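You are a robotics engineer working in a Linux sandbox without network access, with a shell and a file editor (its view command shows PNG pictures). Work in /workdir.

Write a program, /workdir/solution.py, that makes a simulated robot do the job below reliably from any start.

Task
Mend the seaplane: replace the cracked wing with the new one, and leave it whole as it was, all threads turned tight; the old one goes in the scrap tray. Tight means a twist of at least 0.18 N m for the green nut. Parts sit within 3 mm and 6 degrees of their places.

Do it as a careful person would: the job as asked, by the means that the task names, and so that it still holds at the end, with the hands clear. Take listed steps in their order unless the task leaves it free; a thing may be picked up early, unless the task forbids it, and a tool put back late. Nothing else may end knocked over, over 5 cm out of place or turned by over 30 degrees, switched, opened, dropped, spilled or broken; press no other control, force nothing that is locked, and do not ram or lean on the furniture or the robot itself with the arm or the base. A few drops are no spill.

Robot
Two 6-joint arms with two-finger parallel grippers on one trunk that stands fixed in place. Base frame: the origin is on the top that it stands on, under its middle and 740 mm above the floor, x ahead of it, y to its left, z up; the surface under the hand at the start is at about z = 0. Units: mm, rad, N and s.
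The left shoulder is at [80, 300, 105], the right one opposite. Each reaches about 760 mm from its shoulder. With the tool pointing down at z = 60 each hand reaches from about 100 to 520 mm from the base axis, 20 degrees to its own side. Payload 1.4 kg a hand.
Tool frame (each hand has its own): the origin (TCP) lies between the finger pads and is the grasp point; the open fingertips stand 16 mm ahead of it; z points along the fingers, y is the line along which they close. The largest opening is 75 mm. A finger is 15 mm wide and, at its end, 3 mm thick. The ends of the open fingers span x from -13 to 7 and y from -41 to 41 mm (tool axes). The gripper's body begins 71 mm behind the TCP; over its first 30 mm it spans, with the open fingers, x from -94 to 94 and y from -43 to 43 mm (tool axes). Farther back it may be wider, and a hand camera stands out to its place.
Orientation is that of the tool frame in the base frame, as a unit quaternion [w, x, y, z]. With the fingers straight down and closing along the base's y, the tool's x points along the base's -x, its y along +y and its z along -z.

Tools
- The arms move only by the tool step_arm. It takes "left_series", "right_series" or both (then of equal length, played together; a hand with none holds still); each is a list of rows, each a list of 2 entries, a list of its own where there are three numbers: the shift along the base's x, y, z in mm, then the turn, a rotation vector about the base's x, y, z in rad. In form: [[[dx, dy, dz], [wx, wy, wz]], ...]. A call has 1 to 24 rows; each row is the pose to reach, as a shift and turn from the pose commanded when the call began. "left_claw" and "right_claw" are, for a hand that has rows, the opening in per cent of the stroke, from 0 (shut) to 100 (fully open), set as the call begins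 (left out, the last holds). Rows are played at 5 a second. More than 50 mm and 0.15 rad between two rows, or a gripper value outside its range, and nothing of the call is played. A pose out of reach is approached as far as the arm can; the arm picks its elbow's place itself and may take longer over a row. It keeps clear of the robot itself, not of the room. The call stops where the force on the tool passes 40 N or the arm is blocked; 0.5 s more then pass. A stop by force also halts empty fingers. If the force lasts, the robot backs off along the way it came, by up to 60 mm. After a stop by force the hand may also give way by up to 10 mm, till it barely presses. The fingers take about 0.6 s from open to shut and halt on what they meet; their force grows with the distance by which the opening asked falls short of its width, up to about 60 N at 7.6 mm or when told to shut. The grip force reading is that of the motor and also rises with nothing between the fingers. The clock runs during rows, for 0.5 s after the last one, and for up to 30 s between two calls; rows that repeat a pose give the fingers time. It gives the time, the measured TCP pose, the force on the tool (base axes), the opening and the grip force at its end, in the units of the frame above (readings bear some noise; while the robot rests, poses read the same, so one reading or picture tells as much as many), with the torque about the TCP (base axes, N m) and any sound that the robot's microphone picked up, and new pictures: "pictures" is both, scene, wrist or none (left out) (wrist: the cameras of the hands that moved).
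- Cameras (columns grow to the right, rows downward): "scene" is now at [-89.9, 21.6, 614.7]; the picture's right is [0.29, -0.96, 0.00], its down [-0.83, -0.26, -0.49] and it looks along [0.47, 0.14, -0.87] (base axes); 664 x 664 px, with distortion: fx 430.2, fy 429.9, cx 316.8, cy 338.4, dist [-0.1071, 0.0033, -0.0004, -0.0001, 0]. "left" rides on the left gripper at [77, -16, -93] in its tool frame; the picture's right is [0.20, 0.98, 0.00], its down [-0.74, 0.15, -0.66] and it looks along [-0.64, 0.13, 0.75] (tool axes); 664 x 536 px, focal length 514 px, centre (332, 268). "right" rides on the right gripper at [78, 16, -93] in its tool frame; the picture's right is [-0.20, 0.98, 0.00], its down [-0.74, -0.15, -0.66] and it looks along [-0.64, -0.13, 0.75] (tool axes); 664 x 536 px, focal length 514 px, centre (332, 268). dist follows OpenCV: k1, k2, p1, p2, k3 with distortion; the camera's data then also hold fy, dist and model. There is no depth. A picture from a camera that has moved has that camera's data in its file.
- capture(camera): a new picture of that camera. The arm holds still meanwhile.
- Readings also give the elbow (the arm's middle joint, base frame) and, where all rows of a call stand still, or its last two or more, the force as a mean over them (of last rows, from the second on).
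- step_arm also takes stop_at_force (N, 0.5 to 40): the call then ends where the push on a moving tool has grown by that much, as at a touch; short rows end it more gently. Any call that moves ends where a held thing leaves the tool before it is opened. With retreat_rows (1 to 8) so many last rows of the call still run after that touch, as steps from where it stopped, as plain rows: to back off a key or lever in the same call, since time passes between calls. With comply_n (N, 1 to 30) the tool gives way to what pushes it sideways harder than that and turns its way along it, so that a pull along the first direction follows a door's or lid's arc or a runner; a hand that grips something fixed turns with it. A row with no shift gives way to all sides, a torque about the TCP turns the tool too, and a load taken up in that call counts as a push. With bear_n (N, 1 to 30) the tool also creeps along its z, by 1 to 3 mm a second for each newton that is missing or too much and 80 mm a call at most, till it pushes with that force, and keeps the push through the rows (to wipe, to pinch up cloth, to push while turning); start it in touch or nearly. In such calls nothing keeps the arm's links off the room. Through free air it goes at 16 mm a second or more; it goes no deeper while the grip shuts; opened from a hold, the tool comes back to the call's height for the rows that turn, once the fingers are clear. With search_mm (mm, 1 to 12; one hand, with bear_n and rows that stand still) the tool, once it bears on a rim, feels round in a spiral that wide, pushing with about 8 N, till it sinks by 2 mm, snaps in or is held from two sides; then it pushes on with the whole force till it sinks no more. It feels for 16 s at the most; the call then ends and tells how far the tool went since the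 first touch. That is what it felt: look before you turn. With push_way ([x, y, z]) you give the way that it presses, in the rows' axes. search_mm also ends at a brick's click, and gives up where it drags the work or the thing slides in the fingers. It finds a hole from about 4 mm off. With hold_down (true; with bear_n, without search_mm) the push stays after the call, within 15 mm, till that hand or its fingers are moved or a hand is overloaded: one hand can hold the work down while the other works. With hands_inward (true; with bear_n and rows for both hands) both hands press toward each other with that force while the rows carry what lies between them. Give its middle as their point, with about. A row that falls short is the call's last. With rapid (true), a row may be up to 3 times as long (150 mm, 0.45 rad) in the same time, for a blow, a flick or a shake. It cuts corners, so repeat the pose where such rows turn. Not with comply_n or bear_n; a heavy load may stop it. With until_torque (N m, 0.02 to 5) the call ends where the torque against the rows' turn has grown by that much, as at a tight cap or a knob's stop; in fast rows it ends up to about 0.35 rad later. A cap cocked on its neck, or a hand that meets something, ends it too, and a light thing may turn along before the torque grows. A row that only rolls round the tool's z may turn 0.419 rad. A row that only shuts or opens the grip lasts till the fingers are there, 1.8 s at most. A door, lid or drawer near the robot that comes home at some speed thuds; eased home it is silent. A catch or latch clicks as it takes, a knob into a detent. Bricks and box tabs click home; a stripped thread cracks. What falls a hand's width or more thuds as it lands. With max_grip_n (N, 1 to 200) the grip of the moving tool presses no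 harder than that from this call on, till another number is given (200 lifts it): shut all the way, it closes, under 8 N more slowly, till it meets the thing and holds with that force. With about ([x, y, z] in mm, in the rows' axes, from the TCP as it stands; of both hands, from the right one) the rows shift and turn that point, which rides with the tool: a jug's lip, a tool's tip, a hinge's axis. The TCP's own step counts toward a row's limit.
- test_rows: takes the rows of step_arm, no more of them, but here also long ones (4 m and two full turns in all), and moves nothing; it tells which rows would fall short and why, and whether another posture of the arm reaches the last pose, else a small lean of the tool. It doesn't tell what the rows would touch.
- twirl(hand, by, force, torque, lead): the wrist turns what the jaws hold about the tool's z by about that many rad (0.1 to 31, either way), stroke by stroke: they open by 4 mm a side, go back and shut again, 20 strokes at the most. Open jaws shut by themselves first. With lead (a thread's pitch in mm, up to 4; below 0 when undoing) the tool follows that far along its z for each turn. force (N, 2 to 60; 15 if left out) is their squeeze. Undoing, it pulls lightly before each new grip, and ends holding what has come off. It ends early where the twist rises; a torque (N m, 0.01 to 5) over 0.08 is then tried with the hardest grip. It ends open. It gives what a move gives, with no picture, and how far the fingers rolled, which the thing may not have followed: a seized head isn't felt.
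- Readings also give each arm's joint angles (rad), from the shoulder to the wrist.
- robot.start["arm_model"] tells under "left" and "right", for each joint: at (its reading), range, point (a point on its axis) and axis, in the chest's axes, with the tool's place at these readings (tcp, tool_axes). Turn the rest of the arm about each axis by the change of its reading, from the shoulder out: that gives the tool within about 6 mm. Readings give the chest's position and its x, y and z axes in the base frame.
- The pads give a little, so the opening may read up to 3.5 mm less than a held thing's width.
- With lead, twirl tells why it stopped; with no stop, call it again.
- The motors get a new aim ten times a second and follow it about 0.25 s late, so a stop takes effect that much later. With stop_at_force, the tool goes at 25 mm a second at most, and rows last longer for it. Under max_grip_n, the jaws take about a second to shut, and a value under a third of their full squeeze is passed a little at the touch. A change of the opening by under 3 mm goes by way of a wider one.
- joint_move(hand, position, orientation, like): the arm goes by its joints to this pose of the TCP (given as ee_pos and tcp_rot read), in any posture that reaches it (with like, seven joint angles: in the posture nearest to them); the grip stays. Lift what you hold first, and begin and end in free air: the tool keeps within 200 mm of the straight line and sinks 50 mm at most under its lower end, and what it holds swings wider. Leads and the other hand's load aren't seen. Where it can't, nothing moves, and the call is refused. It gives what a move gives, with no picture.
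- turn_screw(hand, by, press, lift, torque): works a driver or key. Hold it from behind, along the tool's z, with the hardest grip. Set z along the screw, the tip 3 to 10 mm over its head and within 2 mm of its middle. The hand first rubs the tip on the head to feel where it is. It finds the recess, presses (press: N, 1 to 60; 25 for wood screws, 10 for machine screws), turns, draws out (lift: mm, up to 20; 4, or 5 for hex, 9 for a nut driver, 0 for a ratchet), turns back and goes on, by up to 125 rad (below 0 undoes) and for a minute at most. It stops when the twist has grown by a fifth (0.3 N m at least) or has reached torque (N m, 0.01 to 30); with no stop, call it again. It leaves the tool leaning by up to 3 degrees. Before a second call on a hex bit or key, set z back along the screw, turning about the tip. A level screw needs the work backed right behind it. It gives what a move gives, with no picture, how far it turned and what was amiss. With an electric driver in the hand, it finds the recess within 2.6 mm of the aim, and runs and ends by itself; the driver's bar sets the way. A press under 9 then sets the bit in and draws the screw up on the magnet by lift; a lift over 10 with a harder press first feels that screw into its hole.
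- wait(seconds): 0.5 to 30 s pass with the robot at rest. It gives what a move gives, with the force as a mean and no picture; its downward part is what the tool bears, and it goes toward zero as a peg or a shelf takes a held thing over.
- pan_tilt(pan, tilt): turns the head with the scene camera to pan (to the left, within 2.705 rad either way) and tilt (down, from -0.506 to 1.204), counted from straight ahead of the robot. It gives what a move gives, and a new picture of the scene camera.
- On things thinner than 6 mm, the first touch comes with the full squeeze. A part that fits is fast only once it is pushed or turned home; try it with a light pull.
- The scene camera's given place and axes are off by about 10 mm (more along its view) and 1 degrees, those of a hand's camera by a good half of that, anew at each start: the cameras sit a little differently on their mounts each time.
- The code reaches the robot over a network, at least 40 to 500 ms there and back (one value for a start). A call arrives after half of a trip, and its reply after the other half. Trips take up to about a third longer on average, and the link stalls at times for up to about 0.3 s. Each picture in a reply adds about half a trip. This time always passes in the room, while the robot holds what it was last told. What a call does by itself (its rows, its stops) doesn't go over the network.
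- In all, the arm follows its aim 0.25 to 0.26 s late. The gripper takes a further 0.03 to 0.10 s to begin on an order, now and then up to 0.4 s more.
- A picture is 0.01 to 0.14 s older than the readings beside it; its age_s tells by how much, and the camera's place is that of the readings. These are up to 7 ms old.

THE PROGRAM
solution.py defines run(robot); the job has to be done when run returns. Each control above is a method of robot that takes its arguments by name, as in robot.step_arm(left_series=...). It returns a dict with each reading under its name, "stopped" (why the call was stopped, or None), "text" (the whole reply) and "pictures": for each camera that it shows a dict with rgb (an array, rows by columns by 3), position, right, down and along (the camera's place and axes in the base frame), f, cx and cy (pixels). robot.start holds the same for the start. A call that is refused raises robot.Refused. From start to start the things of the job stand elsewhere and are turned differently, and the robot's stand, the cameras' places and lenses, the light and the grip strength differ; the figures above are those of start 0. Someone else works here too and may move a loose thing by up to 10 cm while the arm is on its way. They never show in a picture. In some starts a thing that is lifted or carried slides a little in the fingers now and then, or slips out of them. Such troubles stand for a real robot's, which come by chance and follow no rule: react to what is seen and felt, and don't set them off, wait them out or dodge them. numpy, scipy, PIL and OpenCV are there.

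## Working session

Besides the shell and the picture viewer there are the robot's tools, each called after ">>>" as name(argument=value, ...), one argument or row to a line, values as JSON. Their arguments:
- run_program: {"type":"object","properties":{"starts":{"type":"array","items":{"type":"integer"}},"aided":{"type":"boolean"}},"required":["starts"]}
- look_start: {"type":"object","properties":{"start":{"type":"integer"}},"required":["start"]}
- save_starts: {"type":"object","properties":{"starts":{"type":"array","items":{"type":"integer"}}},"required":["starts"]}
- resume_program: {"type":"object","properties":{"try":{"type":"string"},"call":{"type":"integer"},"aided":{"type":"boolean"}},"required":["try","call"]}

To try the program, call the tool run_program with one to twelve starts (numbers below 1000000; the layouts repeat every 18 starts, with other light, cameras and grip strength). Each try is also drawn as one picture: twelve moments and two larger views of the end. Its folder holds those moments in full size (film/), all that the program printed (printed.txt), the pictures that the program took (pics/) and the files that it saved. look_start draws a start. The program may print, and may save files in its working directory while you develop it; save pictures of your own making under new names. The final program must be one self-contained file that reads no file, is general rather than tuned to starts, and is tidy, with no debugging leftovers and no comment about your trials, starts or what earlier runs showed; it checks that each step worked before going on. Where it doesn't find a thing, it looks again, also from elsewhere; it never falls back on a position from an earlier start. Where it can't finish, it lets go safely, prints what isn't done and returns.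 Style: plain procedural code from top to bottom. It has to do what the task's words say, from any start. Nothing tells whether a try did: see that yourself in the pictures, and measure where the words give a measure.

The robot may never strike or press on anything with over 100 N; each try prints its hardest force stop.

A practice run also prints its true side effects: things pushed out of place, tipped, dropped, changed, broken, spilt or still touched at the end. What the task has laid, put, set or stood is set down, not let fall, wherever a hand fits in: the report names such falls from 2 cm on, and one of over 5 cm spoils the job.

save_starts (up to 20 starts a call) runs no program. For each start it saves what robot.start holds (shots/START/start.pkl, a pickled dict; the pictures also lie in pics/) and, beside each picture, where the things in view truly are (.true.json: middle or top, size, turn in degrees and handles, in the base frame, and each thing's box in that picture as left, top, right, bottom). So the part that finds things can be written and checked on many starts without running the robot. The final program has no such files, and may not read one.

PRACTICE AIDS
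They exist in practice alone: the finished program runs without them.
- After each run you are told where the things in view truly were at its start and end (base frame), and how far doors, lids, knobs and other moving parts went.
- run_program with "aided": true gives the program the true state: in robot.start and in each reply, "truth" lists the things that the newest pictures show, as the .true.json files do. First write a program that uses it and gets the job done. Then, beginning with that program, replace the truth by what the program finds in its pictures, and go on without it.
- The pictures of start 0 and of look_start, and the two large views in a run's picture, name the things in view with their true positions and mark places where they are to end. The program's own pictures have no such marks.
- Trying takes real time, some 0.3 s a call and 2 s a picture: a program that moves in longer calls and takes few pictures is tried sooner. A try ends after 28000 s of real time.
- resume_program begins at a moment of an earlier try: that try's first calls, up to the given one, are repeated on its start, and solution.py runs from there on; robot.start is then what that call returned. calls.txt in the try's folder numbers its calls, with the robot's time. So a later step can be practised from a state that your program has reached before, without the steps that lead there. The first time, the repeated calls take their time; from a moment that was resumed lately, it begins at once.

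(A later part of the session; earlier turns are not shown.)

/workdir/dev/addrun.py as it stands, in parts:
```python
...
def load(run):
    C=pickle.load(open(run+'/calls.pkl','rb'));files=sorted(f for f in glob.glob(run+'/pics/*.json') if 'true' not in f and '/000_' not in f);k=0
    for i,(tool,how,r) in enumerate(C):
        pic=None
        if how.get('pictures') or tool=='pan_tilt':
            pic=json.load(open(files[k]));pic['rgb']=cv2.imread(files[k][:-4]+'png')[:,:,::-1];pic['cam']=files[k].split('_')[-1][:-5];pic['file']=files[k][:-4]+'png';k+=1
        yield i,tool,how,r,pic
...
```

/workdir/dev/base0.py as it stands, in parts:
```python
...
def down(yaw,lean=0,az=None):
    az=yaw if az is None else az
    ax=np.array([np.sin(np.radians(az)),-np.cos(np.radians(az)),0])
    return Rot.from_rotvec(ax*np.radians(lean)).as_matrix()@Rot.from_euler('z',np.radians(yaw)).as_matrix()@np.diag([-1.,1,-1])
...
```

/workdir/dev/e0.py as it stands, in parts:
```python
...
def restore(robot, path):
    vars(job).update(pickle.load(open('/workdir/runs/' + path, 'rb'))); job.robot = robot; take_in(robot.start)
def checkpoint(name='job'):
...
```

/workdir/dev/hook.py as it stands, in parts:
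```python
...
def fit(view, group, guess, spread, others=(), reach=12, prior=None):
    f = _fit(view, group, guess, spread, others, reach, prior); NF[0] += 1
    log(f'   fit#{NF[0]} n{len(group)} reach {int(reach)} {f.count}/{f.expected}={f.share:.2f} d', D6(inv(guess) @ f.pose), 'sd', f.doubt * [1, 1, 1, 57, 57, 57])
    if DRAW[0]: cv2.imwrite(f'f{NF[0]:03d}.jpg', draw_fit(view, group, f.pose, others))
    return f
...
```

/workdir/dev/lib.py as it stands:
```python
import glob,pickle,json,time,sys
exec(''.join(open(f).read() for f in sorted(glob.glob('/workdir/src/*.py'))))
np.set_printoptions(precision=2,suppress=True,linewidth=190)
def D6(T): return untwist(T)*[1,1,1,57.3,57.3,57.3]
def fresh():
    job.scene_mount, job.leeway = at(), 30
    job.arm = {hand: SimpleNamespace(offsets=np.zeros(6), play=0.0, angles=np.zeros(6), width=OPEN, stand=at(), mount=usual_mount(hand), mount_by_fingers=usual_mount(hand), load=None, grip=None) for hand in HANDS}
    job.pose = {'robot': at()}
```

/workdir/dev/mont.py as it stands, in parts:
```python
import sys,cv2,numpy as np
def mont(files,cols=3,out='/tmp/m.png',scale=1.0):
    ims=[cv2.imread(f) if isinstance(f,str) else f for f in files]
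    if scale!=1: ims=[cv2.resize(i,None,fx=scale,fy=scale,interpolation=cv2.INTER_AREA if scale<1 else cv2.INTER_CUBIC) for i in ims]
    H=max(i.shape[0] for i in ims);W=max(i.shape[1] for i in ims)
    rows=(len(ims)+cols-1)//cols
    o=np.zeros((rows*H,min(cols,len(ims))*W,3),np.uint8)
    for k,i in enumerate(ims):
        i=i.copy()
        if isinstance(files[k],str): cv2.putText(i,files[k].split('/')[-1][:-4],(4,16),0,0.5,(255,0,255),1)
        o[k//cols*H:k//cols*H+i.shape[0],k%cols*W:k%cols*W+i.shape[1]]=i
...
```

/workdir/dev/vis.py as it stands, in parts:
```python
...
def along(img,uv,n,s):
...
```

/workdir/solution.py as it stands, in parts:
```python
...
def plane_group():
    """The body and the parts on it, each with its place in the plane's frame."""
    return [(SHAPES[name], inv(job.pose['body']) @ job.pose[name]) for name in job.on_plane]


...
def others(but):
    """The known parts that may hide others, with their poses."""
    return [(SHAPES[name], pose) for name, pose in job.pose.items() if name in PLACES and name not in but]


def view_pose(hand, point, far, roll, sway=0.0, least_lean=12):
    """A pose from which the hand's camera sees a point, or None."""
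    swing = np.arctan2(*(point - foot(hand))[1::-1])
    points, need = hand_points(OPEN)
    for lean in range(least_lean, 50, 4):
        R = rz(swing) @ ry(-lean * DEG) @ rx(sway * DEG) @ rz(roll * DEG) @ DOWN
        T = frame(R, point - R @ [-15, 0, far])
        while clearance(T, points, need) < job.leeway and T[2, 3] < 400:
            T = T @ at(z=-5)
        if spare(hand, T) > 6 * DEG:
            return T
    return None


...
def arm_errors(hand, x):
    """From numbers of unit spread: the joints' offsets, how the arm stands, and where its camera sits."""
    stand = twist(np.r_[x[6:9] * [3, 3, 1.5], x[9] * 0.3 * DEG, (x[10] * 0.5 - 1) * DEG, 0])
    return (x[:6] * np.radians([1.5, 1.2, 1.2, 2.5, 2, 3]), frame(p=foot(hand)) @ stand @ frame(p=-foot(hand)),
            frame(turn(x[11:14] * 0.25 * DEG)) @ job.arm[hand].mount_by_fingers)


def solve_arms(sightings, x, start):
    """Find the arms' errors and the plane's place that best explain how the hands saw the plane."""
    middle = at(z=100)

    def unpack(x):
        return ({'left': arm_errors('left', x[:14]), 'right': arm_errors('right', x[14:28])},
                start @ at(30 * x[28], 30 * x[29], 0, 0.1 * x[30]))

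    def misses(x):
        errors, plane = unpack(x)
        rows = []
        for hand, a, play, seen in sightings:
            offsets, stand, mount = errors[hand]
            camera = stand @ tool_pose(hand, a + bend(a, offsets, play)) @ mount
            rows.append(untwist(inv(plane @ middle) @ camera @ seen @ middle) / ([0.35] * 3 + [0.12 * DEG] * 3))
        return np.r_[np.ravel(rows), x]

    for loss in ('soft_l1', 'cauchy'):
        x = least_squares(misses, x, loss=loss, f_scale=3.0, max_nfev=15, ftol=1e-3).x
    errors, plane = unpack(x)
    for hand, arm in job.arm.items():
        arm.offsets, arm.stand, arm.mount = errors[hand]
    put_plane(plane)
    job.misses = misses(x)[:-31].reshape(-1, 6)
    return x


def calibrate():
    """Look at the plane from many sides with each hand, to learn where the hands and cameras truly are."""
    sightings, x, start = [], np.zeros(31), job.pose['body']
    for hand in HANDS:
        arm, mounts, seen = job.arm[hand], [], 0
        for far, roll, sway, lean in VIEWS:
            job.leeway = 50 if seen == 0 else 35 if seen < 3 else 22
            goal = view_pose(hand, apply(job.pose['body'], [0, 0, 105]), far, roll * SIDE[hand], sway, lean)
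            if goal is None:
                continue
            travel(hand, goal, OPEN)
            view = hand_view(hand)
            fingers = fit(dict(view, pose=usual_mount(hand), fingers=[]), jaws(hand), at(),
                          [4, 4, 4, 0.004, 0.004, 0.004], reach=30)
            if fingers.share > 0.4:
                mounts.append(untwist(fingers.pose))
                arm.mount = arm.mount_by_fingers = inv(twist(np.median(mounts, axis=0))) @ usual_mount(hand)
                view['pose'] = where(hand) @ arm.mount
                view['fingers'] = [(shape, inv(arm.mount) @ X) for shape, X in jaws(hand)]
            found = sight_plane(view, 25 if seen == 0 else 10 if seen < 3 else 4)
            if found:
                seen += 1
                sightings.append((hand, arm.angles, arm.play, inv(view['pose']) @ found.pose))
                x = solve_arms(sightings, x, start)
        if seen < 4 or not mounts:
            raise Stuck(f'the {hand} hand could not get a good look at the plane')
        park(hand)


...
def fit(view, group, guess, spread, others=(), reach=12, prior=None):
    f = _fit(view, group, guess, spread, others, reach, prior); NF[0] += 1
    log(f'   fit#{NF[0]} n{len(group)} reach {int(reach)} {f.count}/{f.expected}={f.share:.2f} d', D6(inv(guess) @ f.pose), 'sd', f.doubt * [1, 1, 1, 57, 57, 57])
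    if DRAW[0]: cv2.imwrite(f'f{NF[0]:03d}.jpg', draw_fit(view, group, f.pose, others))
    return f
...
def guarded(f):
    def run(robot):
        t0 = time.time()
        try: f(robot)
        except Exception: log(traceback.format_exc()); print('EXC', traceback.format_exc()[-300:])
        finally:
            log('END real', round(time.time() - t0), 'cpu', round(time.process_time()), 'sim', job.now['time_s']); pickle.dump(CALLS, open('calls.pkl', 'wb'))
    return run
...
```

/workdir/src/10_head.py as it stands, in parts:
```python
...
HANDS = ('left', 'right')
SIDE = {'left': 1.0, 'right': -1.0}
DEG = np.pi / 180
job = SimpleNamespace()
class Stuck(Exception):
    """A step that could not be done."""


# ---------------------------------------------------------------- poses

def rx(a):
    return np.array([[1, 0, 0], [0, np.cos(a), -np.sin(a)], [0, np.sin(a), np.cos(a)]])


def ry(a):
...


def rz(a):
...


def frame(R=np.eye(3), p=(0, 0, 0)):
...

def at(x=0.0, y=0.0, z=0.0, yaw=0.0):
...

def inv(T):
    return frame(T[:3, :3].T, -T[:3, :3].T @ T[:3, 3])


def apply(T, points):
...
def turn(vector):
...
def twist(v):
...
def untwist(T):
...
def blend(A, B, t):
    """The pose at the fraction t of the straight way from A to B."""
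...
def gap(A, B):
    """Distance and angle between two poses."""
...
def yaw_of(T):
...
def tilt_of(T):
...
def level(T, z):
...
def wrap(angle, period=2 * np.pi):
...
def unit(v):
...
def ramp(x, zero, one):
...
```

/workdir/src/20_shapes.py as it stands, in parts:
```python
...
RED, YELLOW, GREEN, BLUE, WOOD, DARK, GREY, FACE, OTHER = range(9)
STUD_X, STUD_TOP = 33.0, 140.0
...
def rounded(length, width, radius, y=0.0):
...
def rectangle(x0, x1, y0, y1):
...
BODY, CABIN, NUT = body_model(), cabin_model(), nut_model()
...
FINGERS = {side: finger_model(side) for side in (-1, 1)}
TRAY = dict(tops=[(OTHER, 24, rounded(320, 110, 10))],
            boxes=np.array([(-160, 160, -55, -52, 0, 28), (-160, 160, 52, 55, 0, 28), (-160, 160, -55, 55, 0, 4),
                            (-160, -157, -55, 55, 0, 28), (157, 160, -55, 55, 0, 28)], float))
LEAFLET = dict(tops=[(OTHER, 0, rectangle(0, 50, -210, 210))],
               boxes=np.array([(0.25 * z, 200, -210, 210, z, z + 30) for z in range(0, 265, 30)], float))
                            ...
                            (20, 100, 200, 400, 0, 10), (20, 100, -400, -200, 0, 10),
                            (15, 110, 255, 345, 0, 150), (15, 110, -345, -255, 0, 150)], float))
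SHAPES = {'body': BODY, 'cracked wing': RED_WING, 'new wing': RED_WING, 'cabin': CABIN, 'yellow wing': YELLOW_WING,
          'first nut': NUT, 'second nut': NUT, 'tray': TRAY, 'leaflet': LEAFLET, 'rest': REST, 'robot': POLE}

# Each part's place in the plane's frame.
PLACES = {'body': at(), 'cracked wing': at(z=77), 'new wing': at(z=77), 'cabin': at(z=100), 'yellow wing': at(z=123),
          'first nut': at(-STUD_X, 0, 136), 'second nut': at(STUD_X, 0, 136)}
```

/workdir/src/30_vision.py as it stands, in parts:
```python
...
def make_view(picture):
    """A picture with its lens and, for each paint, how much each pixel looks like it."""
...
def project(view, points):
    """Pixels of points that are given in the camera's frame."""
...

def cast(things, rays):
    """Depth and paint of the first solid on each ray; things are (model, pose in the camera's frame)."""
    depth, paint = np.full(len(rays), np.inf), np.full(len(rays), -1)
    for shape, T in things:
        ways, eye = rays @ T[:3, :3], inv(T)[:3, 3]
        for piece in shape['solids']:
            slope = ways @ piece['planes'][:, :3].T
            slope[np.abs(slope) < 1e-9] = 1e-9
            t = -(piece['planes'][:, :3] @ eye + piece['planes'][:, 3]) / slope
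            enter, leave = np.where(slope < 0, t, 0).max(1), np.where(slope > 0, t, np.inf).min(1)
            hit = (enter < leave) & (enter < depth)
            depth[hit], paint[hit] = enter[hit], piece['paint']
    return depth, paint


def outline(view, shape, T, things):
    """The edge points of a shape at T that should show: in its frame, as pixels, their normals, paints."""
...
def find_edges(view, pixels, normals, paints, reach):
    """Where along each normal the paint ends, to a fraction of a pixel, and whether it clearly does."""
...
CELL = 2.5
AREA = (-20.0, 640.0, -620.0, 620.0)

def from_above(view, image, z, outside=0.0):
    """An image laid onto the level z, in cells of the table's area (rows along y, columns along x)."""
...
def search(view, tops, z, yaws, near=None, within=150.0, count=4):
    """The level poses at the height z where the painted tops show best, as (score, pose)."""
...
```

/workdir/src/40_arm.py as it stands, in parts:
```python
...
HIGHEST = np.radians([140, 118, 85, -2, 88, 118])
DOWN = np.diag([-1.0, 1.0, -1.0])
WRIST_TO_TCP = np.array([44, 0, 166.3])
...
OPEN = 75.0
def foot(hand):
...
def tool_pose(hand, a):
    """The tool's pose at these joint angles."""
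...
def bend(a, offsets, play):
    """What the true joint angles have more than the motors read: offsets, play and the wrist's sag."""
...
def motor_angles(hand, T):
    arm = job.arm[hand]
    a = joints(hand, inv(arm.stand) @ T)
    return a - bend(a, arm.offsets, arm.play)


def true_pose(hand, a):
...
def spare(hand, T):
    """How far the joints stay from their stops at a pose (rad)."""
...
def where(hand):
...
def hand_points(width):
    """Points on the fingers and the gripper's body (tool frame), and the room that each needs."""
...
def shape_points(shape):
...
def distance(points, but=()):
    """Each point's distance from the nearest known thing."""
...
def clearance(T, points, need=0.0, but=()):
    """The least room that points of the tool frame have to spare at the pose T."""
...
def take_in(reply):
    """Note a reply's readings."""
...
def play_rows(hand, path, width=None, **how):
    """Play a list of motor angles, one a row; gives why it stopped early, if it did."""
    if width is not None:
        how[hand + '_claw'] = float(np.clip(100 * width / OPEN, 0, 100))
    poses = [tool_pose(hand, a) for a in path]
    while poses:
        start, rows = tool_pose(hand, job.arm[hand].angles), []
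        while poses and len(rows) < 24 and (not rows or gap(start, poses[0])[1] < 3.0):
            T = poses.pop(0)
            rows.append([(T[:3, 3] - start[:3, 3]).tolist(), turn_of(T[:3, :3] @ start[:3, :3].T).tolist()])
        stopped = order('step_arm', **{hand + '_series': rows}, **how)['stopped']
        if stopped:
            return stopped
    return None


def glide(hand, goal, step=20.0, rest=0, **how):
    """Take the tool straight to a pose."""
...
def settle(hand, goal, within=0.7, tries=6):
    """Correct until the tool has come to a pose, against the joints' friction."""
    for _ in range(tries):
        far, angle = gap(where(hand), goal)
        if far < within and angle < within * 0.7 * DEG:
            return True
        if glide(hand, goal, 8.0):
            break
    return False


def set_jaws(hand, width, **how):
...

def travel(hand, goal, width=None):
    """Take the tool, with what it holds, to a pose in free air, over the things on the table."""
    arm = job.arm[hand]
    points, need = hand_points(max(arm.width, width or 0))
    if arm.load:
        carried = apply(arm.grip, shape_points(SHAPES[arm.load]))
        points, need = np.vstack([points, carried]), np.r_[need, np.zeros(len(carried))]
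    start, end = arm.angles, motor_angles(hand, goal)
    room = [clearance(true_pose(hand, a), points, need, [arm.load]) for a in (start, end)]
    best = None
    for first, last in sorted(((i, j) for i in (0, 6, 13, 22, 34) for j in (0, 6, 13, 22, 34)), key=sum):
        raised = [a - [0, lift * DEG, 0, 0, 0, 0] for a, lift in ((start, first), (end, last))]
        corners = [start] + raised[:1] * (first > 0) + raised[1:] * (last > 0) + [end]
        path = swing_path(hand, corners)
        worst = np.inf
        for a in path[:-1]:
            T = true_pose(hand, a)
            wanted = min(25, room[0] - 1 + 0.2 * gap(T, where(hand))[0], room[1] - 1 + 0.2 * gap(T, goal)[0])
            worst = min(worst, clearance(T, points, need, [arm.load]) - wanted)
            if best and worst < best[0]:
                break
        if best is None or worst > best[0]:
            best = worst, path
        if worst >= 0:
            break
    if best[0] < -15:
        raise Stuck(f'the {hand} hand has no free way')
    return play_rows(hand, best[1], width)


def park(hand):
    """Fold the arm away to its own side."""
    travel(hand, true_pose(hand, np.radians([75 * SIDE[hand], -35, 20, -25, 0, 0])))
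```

```bash
cd /workdir/dev; cat > t17.py <<'E'
exec(open('/workdir/dev/lib.py').read())
from mont import mont
def paint_table(view):
    rgb = cv2.GaussianBlur(view['rgb'], (0, 0), 1.2)
    total = rgb.sum(2) + 0.05
    tint = np.dstack([(rgb[..., 2] - rgb[..., 0]) / total, (2 * rgb[..., 1] - rgb[..., 0] - rgb[..., 2]) / total, total])
    x, y = np.meshgrid(np.arange(120, 460, 10), np.arange(-400, 400, 10))
    pixels = project(view, apply(inv(view['pose']), np.c_[x.ravel(), y.ravel(), 0 * x.ravel()])).astype(int)
    pixels = pixels[((pixels >= 0) & (pixels < rgb.shape[1::-1])).all(1)]
    samples = tint[pixels[:, 1], pixels[:, 0]]
    blue, green, light = np.median(samples[samples[:, 0] > np.percentile(samples[:, 0], 30)], axis=0)
    bare = (ramp(tint[..., 0], blue - 0.055, blue - 0.04) * ramp(tint[..., 0], blue + 0.10, blue + 0.07)
            * ramp(np.abs(tint[..., 1] - green), 0.06, 0.04) * ramp(total, 0.35 * light, 0.5 * light))
    view['paint'][OTHER] = 1 - bare
    return blue,green,light
ims=[]
for s in range(58):
    st=pickle.load(open(f'/workdir/shots/{s}/start.pkl','rb'));tr={t['name']:t for t in json.load(open(f'/workdir/shots/{s}/pics/000_scene.true.json'))['things']}
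    v=make_view(st['pictures']['scene'])
    w=tr['yellow wing'];P=at(*w['centre'][:2],0,w['yaw']*DEG)
    c=search(v,[(YELLOW,127,rounded(240,48,20)),BODY['tops'][0]],0,np.arange(0,360,6)*DEG)
    f=fit(v,[(SHAPES[n],PLACES[n]) for n in PLACES if n!='new wing'],c[0][1],[30,30,10,.015,.015,.2],reach=8)
    v['pose']=P@inv(f.pose)@v['pose'];k=paint_table(v)
    v['paint'][GREY]=v['paint'][OTHER]*ramp(v['rgb'].max(2)/k[2]*3,.95,.75)*ramp(np.ptp(v['rgb'],axis=2),.16,.10)
    t=search(v,[(GREY,24,rounded(320,110,10))],0,np.arange(-30,31,3)*DEG,near=(330,-220),within=250,count=2)
    l=search(v,LEAFLET['tops'],0,np.arange(-15,16,3)*DEG,near=(540,50),within=250,count=2)
    L=tr['seaplane leaflet'];LP=at(*L['centre'][:2],0,(L['yaw']+90)*DEG)@at(-96)
    print(s,np.array(k),'tray',[round(a,2) for a,_ in t],D6(inv(at(*tr['scrap tray']['centre'][:2]))@t[0][1])[[0,1,5]],'leaf',[round(a,2) for a,_ in l],D6(inv(LP)@l[0][1])[[0,1,5]] if l else '')
    if s in(0,6,9,12,16,37): ims+=[st['pictures']['scene']['rgb'][:,:,::-1].copy(),np.dstack([(v['paint'][k]*255).astype(np.uint8) for k in (OTHER,OTHER,GREY)])]
mont(ims,4,scale=.55)
E
python3 t17.py | awk 'NR<=24 || NR%4==0'
```

```text
0 [ 0.08 -0.01  1.93] tray [0.93, 0.79] [-2.5  2.5  0. ] leaf [0.66, 0.63] [ 44.34 112.86  -3.  ]
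1 [ 0.01 -0.02  1.88] tray [0.95, 0.81] [-2.5  2.5  0. ] leaf [0.61, 0.59] [5.5 7.  0. ]
2 [0.07 0.01 2.24] tray [0.81, 0.71] [-2.5  0.   0. ] leaf [0.65, 0.65] [44.68 10.9  -1.  ]
3 [ 0.03 -0.01  1.68] tray [0.95, 0.79] [-5.   2.5  0. ] leaf [0.6, 0.6] [ 28.79 -19.17  -2.  ]
4 [ 0.09 -0.01  2.21] tray [0.76, 0.7] [-2.5  2.5  0. ] leaf [0.65, 0.64] [72.82 18.41 -1.  ]
5 [ 0.04 -0.    1.97] tray [0.95, 0.82] [-5.   2.5  0. ] leaf [0.67, 0.67] [ 57.86 -17.68  -2.  ]
6 [ 0.03 -0.01  2.37] tray [0.94, 0.81] [-2.5  2.5  0. ] leaf [0.61, 0.61] [41.66  9.45 -1.  ]
7 [ 0.04 -0.01  1.91] tray [0.93, 0.8] [-2.5  2.5  0. ] leaf [0.66, 0.66] [45.37 -7.12 -1.  ]
8 [ 0.04 -0.01  1.79] tray [0.96, 0.83] [-2.5  2.5  0. ] leaf [0.67, 0.66] [ 66.75 -10.53  -8.  ]
9 [0.05 0.01 2.47] tray [0.89, 0.81] [-5.   2.5  0. ] leaf [0.62, 0.62] [46.5  5.   0. ]
10 [ 0.07 -0.03  1.99] tray [0.93, 0.8] [-2.5  2.5  0. ] leaf [0.64, 0.64] [ 75.63 -13.83   5.  ]
11 [ 0.05 -0.01  2.05] tray [0.89, 0.77] [-2.5  0.   0. ] leaf [0.66, 0.66] [46.62 -4.23  2.  ]
12 [0.05 0.02 1.99] tray [0.96, 0.82] [-5.  -2.5  0. ] leaf [0.65, 0.63] [121.27  50.15  -2.  ]
13 [0.05 0.   2.28] tray [0.94, 0.8] [2.5 0.  0. ] leaf [0.68, 0.63] [ 51.67 125.05   8.  ]
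14 [0.06 0.01 1.79] tray [0.88, 0.76] [-2.5  2.5  0. ] leaf [0.61, 0.61] [32.46 -1.89 -1.  ]
15 [ 0.07 -0.01  2.19] tray [0.58, 0.5] [-2.5  2.5  0. ] leaf [0.62, 0.62] [37.05  4.4   4.  ]
16 [ 0.04 -0.02  2.17] tray [0.94, 0.8] [-2.5  0.   0. ] leaf [0.64, 0.63] [77.54 59.83 -1.  ]
17 [0.06 0.   1.88] tray [0.91, 0.84] [-5.  0.  0.] leaf [0.63, 0.63] [ 38.3  -24.03   2.  ]
18 [0.06 0.   1.7 ] tray [0.93, 0.79] [-2.5  2.5  0. ] leaf [0.66, 0.63] [ 44.47 115.36  -3.  ]
19 [ 0.05 -0.01  2.06] tray [0.96, 0.81] [-2.5  2.5  0. ] leaf [0.61, 0.59] [5.5 4.5 0. ]
20 [ 0.06 -0.02  1.79] tray [0.94, 0.82] [-2.5  2.5  0. ] leaf [0.65, 0.65] [ 44.12 -21.6   -1.  ]
21 [ 0.06 -0.01  2.  ] tray [0.93, 0.77] [-5.   2.5  0. ] leaf [0.6, 0.6] [29.75  8.32 -2.  ]
22 [0.02 0.   1.99] tray [0.89, 0.82] [-2.5  5.   0. ] leaf [0.65, 0.64] [72.82 18.41 -1.  ]
23 [ 0.05 -0.01  1.59] tray [0.95, 0.85] [2.5 5.  0. ] leaf [0.67, 0.67] [59.26 22.3  -2.  ]
27 [ 0.06 -0.01  2.08] tray [0.9, 0.82] [-5.   2.5  0. ] leaf [0.66, 0.66] [ 46.5 -22.5   0. ]
31 [ 0.06 -0.01  1.95] tray [0.92, 0.79] [-2.5  0.   0. ] leaf [0.67, 0.64] [ 51.67 125.05   8.  ]
35 [ 0.04 -0.01  1.89] tray [0.91, 0.82] [-5.  0.  0.] leaf [0.63, 0.63] [37.26  5.95  2.  ]
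39 [ 0.06 -0.01  1.67] tray [0.93, 0.78] [-5.   2.5  0. ] leaf [0.61, 0.61] [ 28.79 -19.17  -2.  ]
43 [ 0.09 -0.01  1.99] tray [0.66, 0.59] [-5.  5.  0.] leaf [0.67, 0.67] [46.37 50.37 -1.  ]
47 [ 0.06 -0.01  1.79] tray [0.94, 0.81] [-2.5  0.   0. ] leaf [0.65, 0.65] [45.05 40.75  2.  ]
51 [0.04 0.01 2.41] tray [0.74, 0.66] [-5.   2.5  0. ] leaf [0.61, 0.61] [ 38.97 -23.03   4.  ]
55 [ 0.06 -0.    1.88] tray [0.94, 0.8] [-2.5  2.5  0. ] leaf [0.62, 0.61] [15.5  9.5  0. ]
```

View /tmp/m.png

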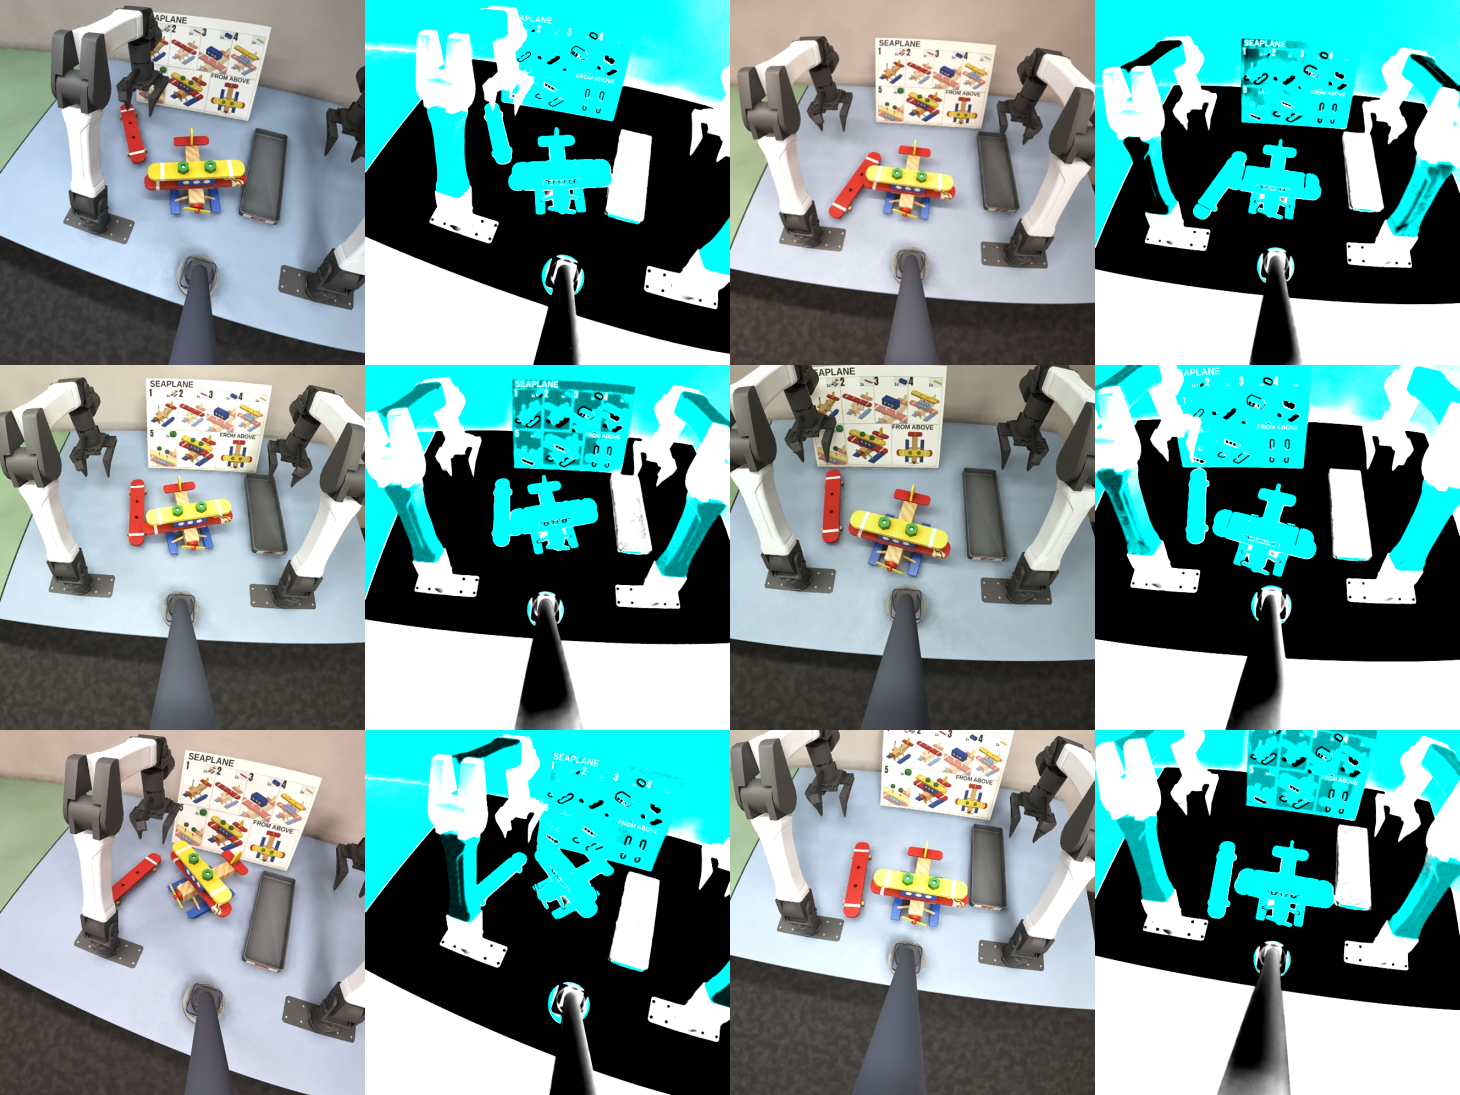

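```bash
cd /workdir; python3 - <<'E'
s=open('src/20_shapes.py').read()
s=s.replace("tops=[(OTHER, 24, rounded(320, 110, 10))]","tops=[(GREY, 19, rounded(320, 110, 10))]")
s=s.replace("tops=[(OTHER, 0, rectangle(0, 50, -210, 210))]","tops=[(OTHER, 0, rectangle(0, 30, -210, 210))]")
s=s.replace("(15, 110, 255, 345, 0, 150), (15, 110, -345, -255, 0, 150)","(15, 110, 255, 345, 0, 400), (15, 110, -345, -255, 0, 400)")
open('src/20_shapes.py','w').write(s)
s=open('src/30_vision.py').read()
s=s.replace("AREA = (-20.0, 640.0, -620.0, 620.0)","AREA = (-20.0, 760.0, -620.0, 620.0)")
s=s.replace('''def cast(things, rays):''','''def paint_table(view):
    """Add to a picture of the whole table the paints OTHER (all but bare table) and GREY (the tray's)."""
    rgb = cv2.GaussianBlur(view['rgb'], (0, 0), 1.2)
    total = rgb.sum(2) + 0.05
    tint = np.dstack([(rgb[..., 2] - rgb[..., 0]) / total, (3 * rgb[..., 1] - rgb.sum(2)) / total, total])
    x, y = np.meshgrid(np.arange(120, 460, 10), np.arange(-400, 400, 10))
    pixels = project(view, apply(inv(view['pose']), np.c_[x.ravel(), y.ravel(), 0 * x.ravel()])).astype(int)
    pixels = pixels[((pixels >= 0) & (pixels < rgb.shape[1::-1])).all(1)]
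    samples = tint[pixels[:, 1], pixels[:, 0]]
    blue, green, light = np.median(samples[samples[:, 0] > np.percentile(samples[:, 0], 30)], axis=0)
    view['paint'][OTHER] = 1 - (ramp(tint[..., 0] - blue, -0.055, -0.04) * ramp(tint[..., 0] - blue, 0.10, 0.07)
                                * ramp(np.abs(tint[..., 1] - green), 0.06, 0.04) * ramp(total / light, 0.35, 0.5))
    view['paint'][GREY] = (np.maximum(view['paint'][OTHER], ramp(total / light, 0.7, 0.6))
                           * ramp(total / light, 0.9, 0.7) * ramp(np.ptp(rgb, axis=2), 0.16, 0.10))


def cast(things, rays):''')
open('src/30_vision.py','w').write(s)

s=open('src/40_arm.py').read()
s=s.replace('''        stopped = order('step_arm', **{hand + '_series': rows}, **how)['stopped']
        if stopped:
''','''        stopped = order('step_arm', **{hand + '_series': rows}, **how)['stopped']
        if arm.load and arm.width < THICKNESS[arm.load] - 6:
            raise Slipped(arm.load)
        if stopped:
''').replace('''    if width is not None:
        how[hand''','''    arm = job.arm[hand]
    if width is not None:
        how[hand''').replace("start, rows = tool_pose(hand, job.arm[hand].angles), []","start, rows = tool_pose(hand, arm.angles), []")
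s=s.replace('''def travel(hand, goal, width=None):
    """Take the tool, with what it holds, to a pose in free air, over the things on the table."""
    arm = job.arm[hand]
''','''def travel(hand, goal, width=None):
    """Take the tool, with what it holds, to a pose in free air, over the things on the table."""
    arm = job.arm[hand]
    for other in HANDS:
        if other != hand and not job.arm[other].parked:
            park(other)
    arm.parked = False
''')
i=s.index("def park(hand)")
s=s[:i]+'''def park(hand):
    """Fold the arm away to its own side."""
    if not job.arm[hand].parked:
        for arm in job.arm.values():
            arm.parked = True
        travel(hand, true_pose(hand, np.radians([75 * SIDE[hand], -35, 20, -25, 0, 0])))
        job.arm[hand].parked = True


'''
open('src/40_arm.py','w').write(s)
s=open('src/10_head.py').read()
s=s.replace('''    """A step that could not be done."""
''','''    """A step that could not be done."""


class Slipped(Exception):
    """A part has left the fingers."""
''')
s=s.replace('''def inv(T):''','''def up(T, height):
    return at(z=height) @ T


def inv(T):''')
open('src/10_head.py','w').write(s)
s=open('src/20_shapes.py').read()
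s=s.replace("# Each part's place","""NUTS = ('first nut', 'second nut')
THICKNESS = {'cracked wing': 48, 'new wing': 48, 'yellow wing': 48, 'cabin': 42, 'first nut': 27, 'second nut': 27}

# Each part's place""")
open('src/20_shapes.py','w').write(s)
E
cat > src/50_see.py <<'E'
# ---------------------------------------------------------------- looking

HEAD_POSES = [(0.0, 1.05), (0.6, 1.05), (-0.6, 1.05), (0.0, 1.2)]
# Looks at the plane that show an arm's errors: distance, roll, sway to the side, lean (mm and degrees).
LOOKS = [(130, 0, 0, 20), (110, -50, 12, 16), (100, -100, 0, 8), (80, -20, -15, 8),
         (130, 45, 15, 32), (90, 100, 0, 8), (110, 70, -15, 16)]


def usual_mount(hand):
    s = SIDE[hand]
    u, _, vt = np.linalg.svd(np.array([[0.2027 * s, 0.9792, 0], [-0.7388, 0.1527 * s, -0.6565],
                                       [-0.6428, 0.1332 * s, 0.7544]]).T)
    return frame(u @ vt, (77.6, -16 * s, -93.7))


def jaws(hand):
    return [(FINGERS[side], at(y=side * job.arm[hand].width / 2)) for side in (-1, 1)]


def mounted(hand, view):
    """A hand's picture, placed where its camera truly is."""
    mount = job.arm[hand].mount
    return dict(view, pose=where(hand) @ mount, fingers=[(shape, inv(mount) @ X) for shape, X in jaws(hand)])


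def hand_view(hand):
    play_rows(hand, [job.arm[hand].angles], pictures='wrist')
    return mounted(hand, make_view(job.now['pictures'][hand]))


def scene_view(pan=HEAD_POSES[0][0], tilt=HEAD_POSES[0][1]):
    view = make_view(order('pan_tilt', pan=pan, tilt=tilt)['pictures']['scene'])
    view['pose'] = view['pose'] @ job.scene_mount
    paint_table(view)
    return view


def plane_group(but=()):
    """The body and the parts on it, each with its place in the plane's frame."""
    return [(SHAPES[name], inv(job.pose['body']) @ job.pose[name]) for name in job.on_plane if name not in but]


def put_plane(pose):
    shift = level(pose, 0) @ inv(job.pose['body'])
    for name in job.on_plane:
        job.pose[name] = shift @ job.pose[name]


def others(but):
    """The known parts that may hide others, with their poses."""
    for hand, arm in job.arm.items():
        if arm.load:
            job.pose[arm.load] = where(hand) @ arm.grip
    return [(SHAPES[name], pose) for name, pose in job.pose.items() if name in PLACES and name not in but]


def reach_for(view, point, doubt):
    """How many pixels an edge near a point may be off if the point is `doubt` mm off."""
    return min(90, 4 + 2 * doubt * view['focal'][0] / np.linalg.norm(view['pose'][:3, 3] - point))


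def group_tops(group):
    return [(paint, X[2, 3] + z, apply(X, np.c_[polygon, np.zeros(len(polygon))])[:, :2])
            for shape, X in group for paint, z, polygon in shape['tops']]


def sight_plane(view, doubt, tilt=0.003, but=()):
    """Fit the plane, known to about `doubt` mm, in a picture; None if it doesn't show well."""
    group, guess = plane_group(but), job.pose['body']
    hiding = others([name for name in job.on_plane if name not in but])
    spread = [doubt, doubt, 200 * tilt, tilt, tilt, doubt / 80]
    best = fit(view, group, guess, spread, hiding, reach_for(view, up(guess, 100)[:3, 3], doubt))
    if best.share < 0.6:
        for _, pose in search(view, group_tops(group), 0, yaw_of(guess) + np.arange(-60, 61, 4) * DEG,
                              guess[:2, 3], count=3):
            found = fit(view, group, pose, np.maximum(spread, [10, 10, 0, 0, 0, 0.1]), hiding, 15 + 300 * tilt)
            best = max(best, found, key=lambda f: f.count * f.share)
    return best if best.share > 0.45 and best.count > 30 else None


def follow_plane(view, doubt=4, but=()):
    """Note where the plane is now; gives its fit, or None."""
    found = sight_plane(view, doubt, but=but)
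    if found:
        jump = level(found.pose, 0) @ inv(job.pose['body'])
        if gap(found.pose, job.pose['body'])[0] > 20:
            job.home = jump @ job.home
        put_plane(found.pose)
    return found


def view_pose(hand, point, far, roll, sway=0.0, least_lean=12, room=25):
    """A pose from which the hand's camera sees a point, or None."""
    swing = np.arctan2(*(point - foot(hand))[1::-1])
    points, need = hand_points(OPEN)
    for lean in range(least_lean, 50, 4):
        R = rz(swing) @ ry(-lean * DEG) @ rx(sway * DEG) @ rz(roll * DEG) @ DOWN
        T = frame(R, point - R @ [-15, 0, far])
        while clearance(T, points, need) < room and T[2, 3] < 400:
            T = T @ at(z=-5)
        if spare(hand, T) > 6 * DEG and T[2, 3] < 400:
            return T
    return None


def arm_errors(hand, x):
    """From numbers of unit spread: the joints' offsets, how the arm stands, and where its camera sits."""
    stand = twist(np.r_[x[6:9] * [3, 3, 1.5], x[9] * 0.3 * DEG, (x[10] * 0.5 - 1) * DEG, 0])
    return (x[:6] * np.radians([1.5, 1.2, 1.2, 2.5, 2, 3]), frame(p=foot(hand)) @ stand @ frame(p=-foot(hand)),
            frame(turn(x[11:14] * 0.25 * DEG)) @ job.arm[hand].mount_by_fingers)


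def solve_arms(sightings, x, start):
    """Find the arms' errors and the plane's place that best explain how the hands saw the plane."""
    middle = at(z=100)

    def unpack(x):
        return ({'left': arm_errors('left', x[:14]), 'right': arm_errors('right', x[14:28])},
                start @ at(30 * x[28], 30 * x[29], 0, 0.1 * x[30]))

    def misses(x):
        errors, plane = unpack(x)
        rows = []
        for hand, a, play, seen in sightings:
            offsets, stand, mount = errors[hand]
            camera = stand @ tool_pose(hand, a + bend(a, offsets, play)) @ mount
            rows.append(untwist(inv(plane @ middle) @ camera @ seen @ middle) / ([0.35] * 3 + [0.12 * DEG] * 3))
        return np.r_[np.ravel(rows), x]

    for loss in ('soft_l1', 'cauchy'):
        x = least_squares(misses, x, loss=loss, f_scale=3.0, max_nfev=15, ftol=1e-3).x
    errors, plane = unpack(x)
    for hand, arm in job.arm.items():
        arm.offsets, arm.stand, arm.mount = errors[hand]
    put_plane(plane)
    job.misses = misses(x)[:-31].reshape(-1, 6)
    return x


def calibrate():
    """Look at the plane from many sides with each hand, to learn where the hands and cameras truly are."""
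    sightings, x, start = [], np.zeros(31), job.pose['body']
    for hand in HANDS:
        arm, mounts, seen = job.arm[hand], [], 0
        for far, roll, sway, lean in LOOKS:
            doubt = 25 if seen == 0 else 10 if seen < 3 else 4
            goal = view_pose(hand, up(job.pose['body'], 105)[:3, 3], far, roll * SIDE[hand], sway, lean, 20 + doubt)
            if goal is None:
                continue
            travel(hand, goal, OPEN)
            view = hand_view(hand)
            fingers = fit(dict(view, pose=usual_mount(hand), fingers=[]), jaws(hand), at(),
                          [4, 4, 4, 0.004, 0.004, 0.004], reach=30)
            if fingers.share > 0.4:
                mounts.append(untwist(fingers.pose))
                arm.mount = arm.mount_by_fingers = inv(twist(np.median(mounts, axis=0))) @ usual_mount(hand)
            view = mounted(hand, view)
            found = sight_plane(view, doubt, doubt / 250)
            if found:
                seen += 1
                sightings.append((hand, arm.angles, arm.play, inv(view['pose']) @ found.pose))
                x = solve_arms(sightings, x, start)
        if seen < 4 or not mounts:
            raise Stuck(f'the {hand} hand could not get a good look at the plane')
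        park(hand)


def find_plane():
    """Find the whole plane with the head's camera."""
    group = [(SHAPES[name], PLACES[name]) for name in job.on_plane]
    tops = [(YELLOW, 127, rounded(240, 48, 20)), BODY['tops'][0]]
    for head in HEAD_POSES:
        view = scene_view(*head)
        for _, pose in search(view, tops, 0, np.arange(0, 360, 6) * DEG, count=2):
            found = fit(view, group, pose, [30, 30, 10, 0.015, 0.015, 0.2], reach=8)
            if found.share > 0.45:
                job.pose.update({name: level(found.pose, 0) @ PLACES[name] for name in job.on_plane})
                return view, found.pose
    raise Stuck('the seaplane was not found')


def find_furniture(view):
    """Note where the tray and the leaflet stand, and how far each spot of bare table is from its border."""
    tray = search(view, TRAY['tops'], 0, np.arange(-90, 90, 3) * DEG, (330, -150), 330, 1)
    if tray and tray[0][0] > 0.45:
        job.pose['tray'] = tray[0][1]
    leaflet = search(view, LEAFLET['tops'], 0, np.arange(-15, 16, 3) * DEG, (470, 50), 200, 1)
    if leaflet and leaflet[0][0] > 0.35:
        job.pose['leaflet'] = leaflet[0][1]
    bare = cv2.medianBlur((from_above(view, view['paint'][OTHER], 0, 1.0) < 0.6).astype(np.uint8), 5)
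    job.room = cv2.distanceTransform(bare, cv2.DIST_L2, 3) * CELL


def height_of(name):
    return SHAPES[name]['boxes'][0, 5]


def symmetry(name):
    return 60 * DEG if name in NUTS else np.pi


def nearest_turn(name, pose, like):
    """Of the poses of a part that look alike, the one turned most like `like`."""
    step = symmetry(name)
    return pose @ at(yaw=step * round(wrap(yaw_of(like) - yaw_of(pose)) / step))


def candidates(view, name, z, near=None, within=150.0):
    """Level poses where a part seems to lie and no part like it is known to."""
    twins = [pose for other, pose in job.pose.items() if other != name and SHAPES[other] is SHAPES[name]]
    yaws = np.arange(0, symmetry(name), (15 if name in NUTS else 4) * DEG)
    return [(score, pose) for score, pose in search(view, SHAPES[name]['tops'], z, yaws, near, within, 6)
            if all(sight_gap(view, pose, twin) > (18 if name in NUTS else 40) for twin in twins)]


def sight_gap(view, A, B):
    """How far the middle of B lies beside the line of sight to A."""
    eye = view['pose'][:3, 3]
    return np.linalg.norm(np.cross(unit(A[:3, 3] - eye), B[:3, 3] - eye))


def sight_part(view, name, doubt=4):
    """Fit a loose part near its noted pose, or failing that anywhere around; note its pose if it shows well."""
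    group, guess, hiding = [(SHAPES[name], at())], job.pose[name], others([name])
    spread = [doubt, doubt, 2.5, 0.015, 0.015, 0.3 if name in NUTS else 0.1]
    best = fit(view, group, guess, spread, hiding, reach_for(view, guess[:3, 3], doubt))
    if best.share < 0.6:
        for z in {round(guess[2, 3]), height_of(name)}:
            for _, pose in candidates(view, name, z, guess[:2, 3])[:3]:
                found = fit(view, group, nearest_turn(name, pose, guess), spread, hiding, 18)
                best = max(best, found, key=lambda f: f.count * f.share)
    if best.share < 0.5 or best.count < 20:
        return False
    job.pose[name] = best.pose
    return True


def locate(name):
    """Search the table for a loose part with the head's camera."""
    for hand in HANDS:
        park(hand)
    for head in HEAD_POSES:
        view = scene_view(*head)
        found = candidates(view, name, height_of(name) + 14 * (name == 'new wing'))
        if found and found[0][0] > 0.5:
            job.pose[name] = nearest_turn(name, found[0][1], job.pose.get(name, at()))
            return
    raise Stuck(f'the {name} was not found')


def survey():
    """Fold the arms away, find the things, and tune the cameras to the arms."""
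    for hand in HANDS:
        glide(hand, frame(ry(-30 * DEG) @ DOWN, up(where(hand), 95)[:3, 3] - [30, 0, 0]))
        job.arm[hand].parked = False
        park(hand)
    view, seen = find_plane()
    find_furniture(view)
    calibrate()
    job.home = job.pose['body']
    job.scene_mount = inv(view['pose']) @ job.home @ inv(seen) @ view['pose']
    for head in HEAD_POSES:
        job.pose.pop('tray', None)
        find_furniture(scene_view(*head))
        if 'tray' in job.pose:
            break
    else:
        raise Stuck('the scrap tray was not found')
    locate('new wing')
    job.pose['rest'] = level(job.pose['new wing'], 0)


E
cat > src/60_carry.py <<'E'
# ---------------------------------------------------------------- taking and putting parts

def tip_pose(lean, z):
    """The tool with its fingertips' lowest corner at the height z, leaning about the line they close along."""
    return frame(ry(-lean) @ DOWN, (0, 0, z + 5.5 * abs(np.sin(lean)))) @ at(z=-16)


def tip_height(name):
    """How deep the fingertips reach, in the part's frame."""
    return -5.5 if name in NUTS else -2.0 if name == 'cabin' else -3.5


def grips(name):
    """The ways to hold a part, as (cost, tool pose in the part's frame), the best first."""
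    offsets = [0] if name in NUTS else [0, -12, 12] if name == 'cabin' else [0, -18, 18, -55, 55]
    ways = [(abs(lean) + 0.6 * abs(x), at(x, 0, 0, yaw + 90 * DEG * (name in NUTS)) @ tip_pose(lean * DEG, tip_height(name)))
            for x in offsets for lean in range(-30, 31, 6) for yaw in np.arange(0, 6.28, symmetry(name))]
    return sorted(ways, key=lambda way: way[0])


def gape(name):
    return THICKNESS[name] + 17


def way_out(pose, name):
    """How far a part at this pose must rise to be free."""
    local = inv(job.pose['body']) @ pose
    if np.hypot(local[0, 3], local[1, 3]) < 40 and local[2, 3] > 70:
        return STUD_TOP + height_of(name) + 9 - local[2, 3]
    return 45.0


def strain(hand, name, pose, hold):
    """The cost of gripping a part at a pose and lifting it; infinite where the hand can't."""
    T = pose @ hold
    free = min(spare(hand, T), spare(hand, up(T, way_out(pose, name) + 3))) / DEG
    points, need = hand_points(gape(name))
    if free < 3 or clearance(T, points, need, [name]) < 0:
        return np.inf
    return 3 * max(0.0, 9 - free) + 0.03 * np.linalg.norm(T[:3, 3] - foot(hand))


def choose_grip(name, goals):
    """The best (hand, hold) to bring a part from where it is to one of some poses, or None."""
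    best, least = None, np.inf
    for cost, hold in grips(name):
        for hand in HANDS:
            total = cost + strain(hand, name, job.pose[name], hold) if cost < least else np.inf
            if total < least:
                total += min((strain(hand, name, goal, hold) for goal in goals), default=0)
                if total < least:
                    best, least = (hand, hold), total
    return best


def free_spots(name):
    """Poses on the table where a part may lie, clear of the other things and of the work on the plane."""
    shape = SHAPES[name]
    corners = shape_points(shape)
    corners = corners[corners[:, 2] < 0][::2]
    plane, spots = inv(job.pose['body']), []
    for yaw in np.arange(0, 360, 30) * DEG:
        for x in np.arange(110, 490, 20):
            for y in np.arange(-480, 490, 20):
                points = apply(at(x, y, height_of(name), yaw), corners)
                cells = ((points[:, :2] - [AREA[0], AREA[2]]) / CELL).astype(int)
                local = apply(plane, points)
                if ((cells >= 0).all() and (cells < job.room.shape[::-1]).all()
                        and job.room[cells[:, 1], cells[:, 0]].min() > 18
                        and np.hypot(local[:, 0], local[:, 1] - 10).min() > 135):
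                    spots.append(at(x, y, height_of(name), yaw))
    return sorted(spots, key=lambda spot: gap(spot, job.pose['body'])[0])


def choose_spot(hand, name, hold, both_hands=False):
    """A free spot near the plane where this hand can lay a part down and take it up again."""
    points, need = hand_points(OPEN)
    best, least = None, np.inf
    for spot in free_spots(name):
        cost = 0.1 * gap(spot, job.pose['body'])[0]
        if cost > least:
            break
        T = spot @ hold
        if spare(hand, up(T, 60)) < 8 * DEG or np.linalg.norm(T[:2, 3] - foot(hand)[:2]) < 190:
            continue
        local = apply(inv(job.pose['body']) @ T, points)
        if (np.hypot(local[:, 0], local[:, 1]) < 165)[local[:, 2] < 160].any():
            continue
        if distance(apply(spot, shape_points(SHAPES[name])), [name]).min() < 32:
            continue
        cost += strain(hand, name, spot, hold) + 0.05 * abs(motor_angles(hand, T)[5] - job.arm[hand].angles[5]) / DEG
        if both_hands:
            cost += min(strain(other, name, spot, way) for other in HANDS if other != hand for _, way in grips(name)[:6])
        if cost < least:
            best, least = spot, cost
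    if best is None:
        raise Stuck(f'there is no free spot for the {name}')
    return best


def look_at(hand, name, doubt):
    """Note from a new picture where a part is; gives how far off its noted pose was, or None if it doesn't show."""
    before, view = job.pose[name], hand_view(hand)
    if name in job.on_plane:
        if not follow_plane(view, doubt):
            return None
    elif not sight_part(view, name, doubt):
        return None
    far, angle = gap(before, job.pose[name])
    return far + 40 * angle * (name not in NUTS)


def close_on(hand, name, force=40):
    """Shut the jaws; tells whether they hold the part squarely."""
    set_jaws(hand, 0, max_grip_n=force)
    return -4.0 < job.arm[hand].width - THICKNESS[name] < 1.5


def note_grip(hand, name):
    arm = job.arm[hand]
    arm.load, arm.grip = name, inv(where(hand)) @ job.pose[name]
    arm.grip[1, 3] = 0
    if name in job.on_plane:
        job.on_plane.remove(name)


def let_go(hand, rise=45.0):
    """Open the jaws and lift the hand."""
    arm = job.arm[hand]
    name, arm.load = arm.load, None
    set_jaws(hand, min(OPEN, gape(name)) if name else OPEN)
    back_off(hand, rise)


def back_off(hand, rise):
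    """Lift the tool, leaning it outward where the wrist could not follow otherwise."""
    T = up(where(hand), rise)
    swing = job.arm[hand].angles[0]
    for _ in range(12):
        if motor_angles(hand, T)[3] < HIGHEST[3] - 3 * DEG:
            break
        T = frame(rz(swing) @ ry(-2 * DEG) @ rz(-swing) @ T[:3, :3], T[:3, 3])
    glide(hand, T, 12.0)


def take(name, goals):
    """Grip a part so that it can be brought to one of the goals, and lift it free. Gives the hand."""
    for _ in range(8):
        choice = choose_grip(name, goals())
        if choice is None:
            return None
        hand, hold = choice
        high = min(way_out(job.pose[name], name), 45.0)
        travel(hand, up(job.pose[name] @ hold, high), gape(name))
        off = look_at(hand, name, 7)
        if off is None:
            back_off(hand, 30)
            locate(name)
        if off is None or off > 14:
            continue
        glide(hand, up(job.pose[name] @ hold, 2 * height_of(name) + 4 if name != 'cabin' else 24), 10.0)
        off = look_at(hand, name, 3)
        if off is not None and off < 4:
            T = job.pose[name] @ hold
            glide(hand, up(T, 2), 5.0)
            settle(hand, T, 0.8, 4)
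            if gap(where(hand), T)[0] < 2.5 and close_on(hand, name):
                note_grip(hand, name)
                lift_free(hand)
                return hand
            set_jaws(hand, gape(name))
        back_off(hand, high)
    raise Stuck(f'the {name} could not be gripped')


def lift_free(hand):
    """Lift the held part straight up until it is clear of the studs, or well above the table."""
    name, start = job.arm[hand].load, where(hand)
    rise = way_out(job.pose[name], name)
    for height in np.linspace(0, rise, 2 + int(rise / 18))[1:]:
        glide(hand, up(start, height), 5.0)
    settle(hand, up(start, rise), 2.0, 3)


def check_grip(hand, view):
    """Note from a picture how the part sits in the fingers now."""
    arm = job.arm[hand]
    name, hiding = arm.load, others([arm.load])
    for doubt in (3, 12):
        yaw = 0.02 if name not in NUTS else 0.04
        axes = np.abs(inv(arm.grip)[:3, 1])
        spread = np.r_[doubt - (doubt - 0.7) * axes, yaw + doubt * 0.012 * axes]
        found = fit(view, [(SHAPES[name], at())], job.pose[name], spread, hiding,
                    reach_for(view, job.pose[name][:3, 3], doubt))
        if found.share > 0.55:
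            job.pose[name], arm.grip = found.pose, inv(where(hand)) @ found.pose
            return True
    return False


def lower(hand, goal, heights):
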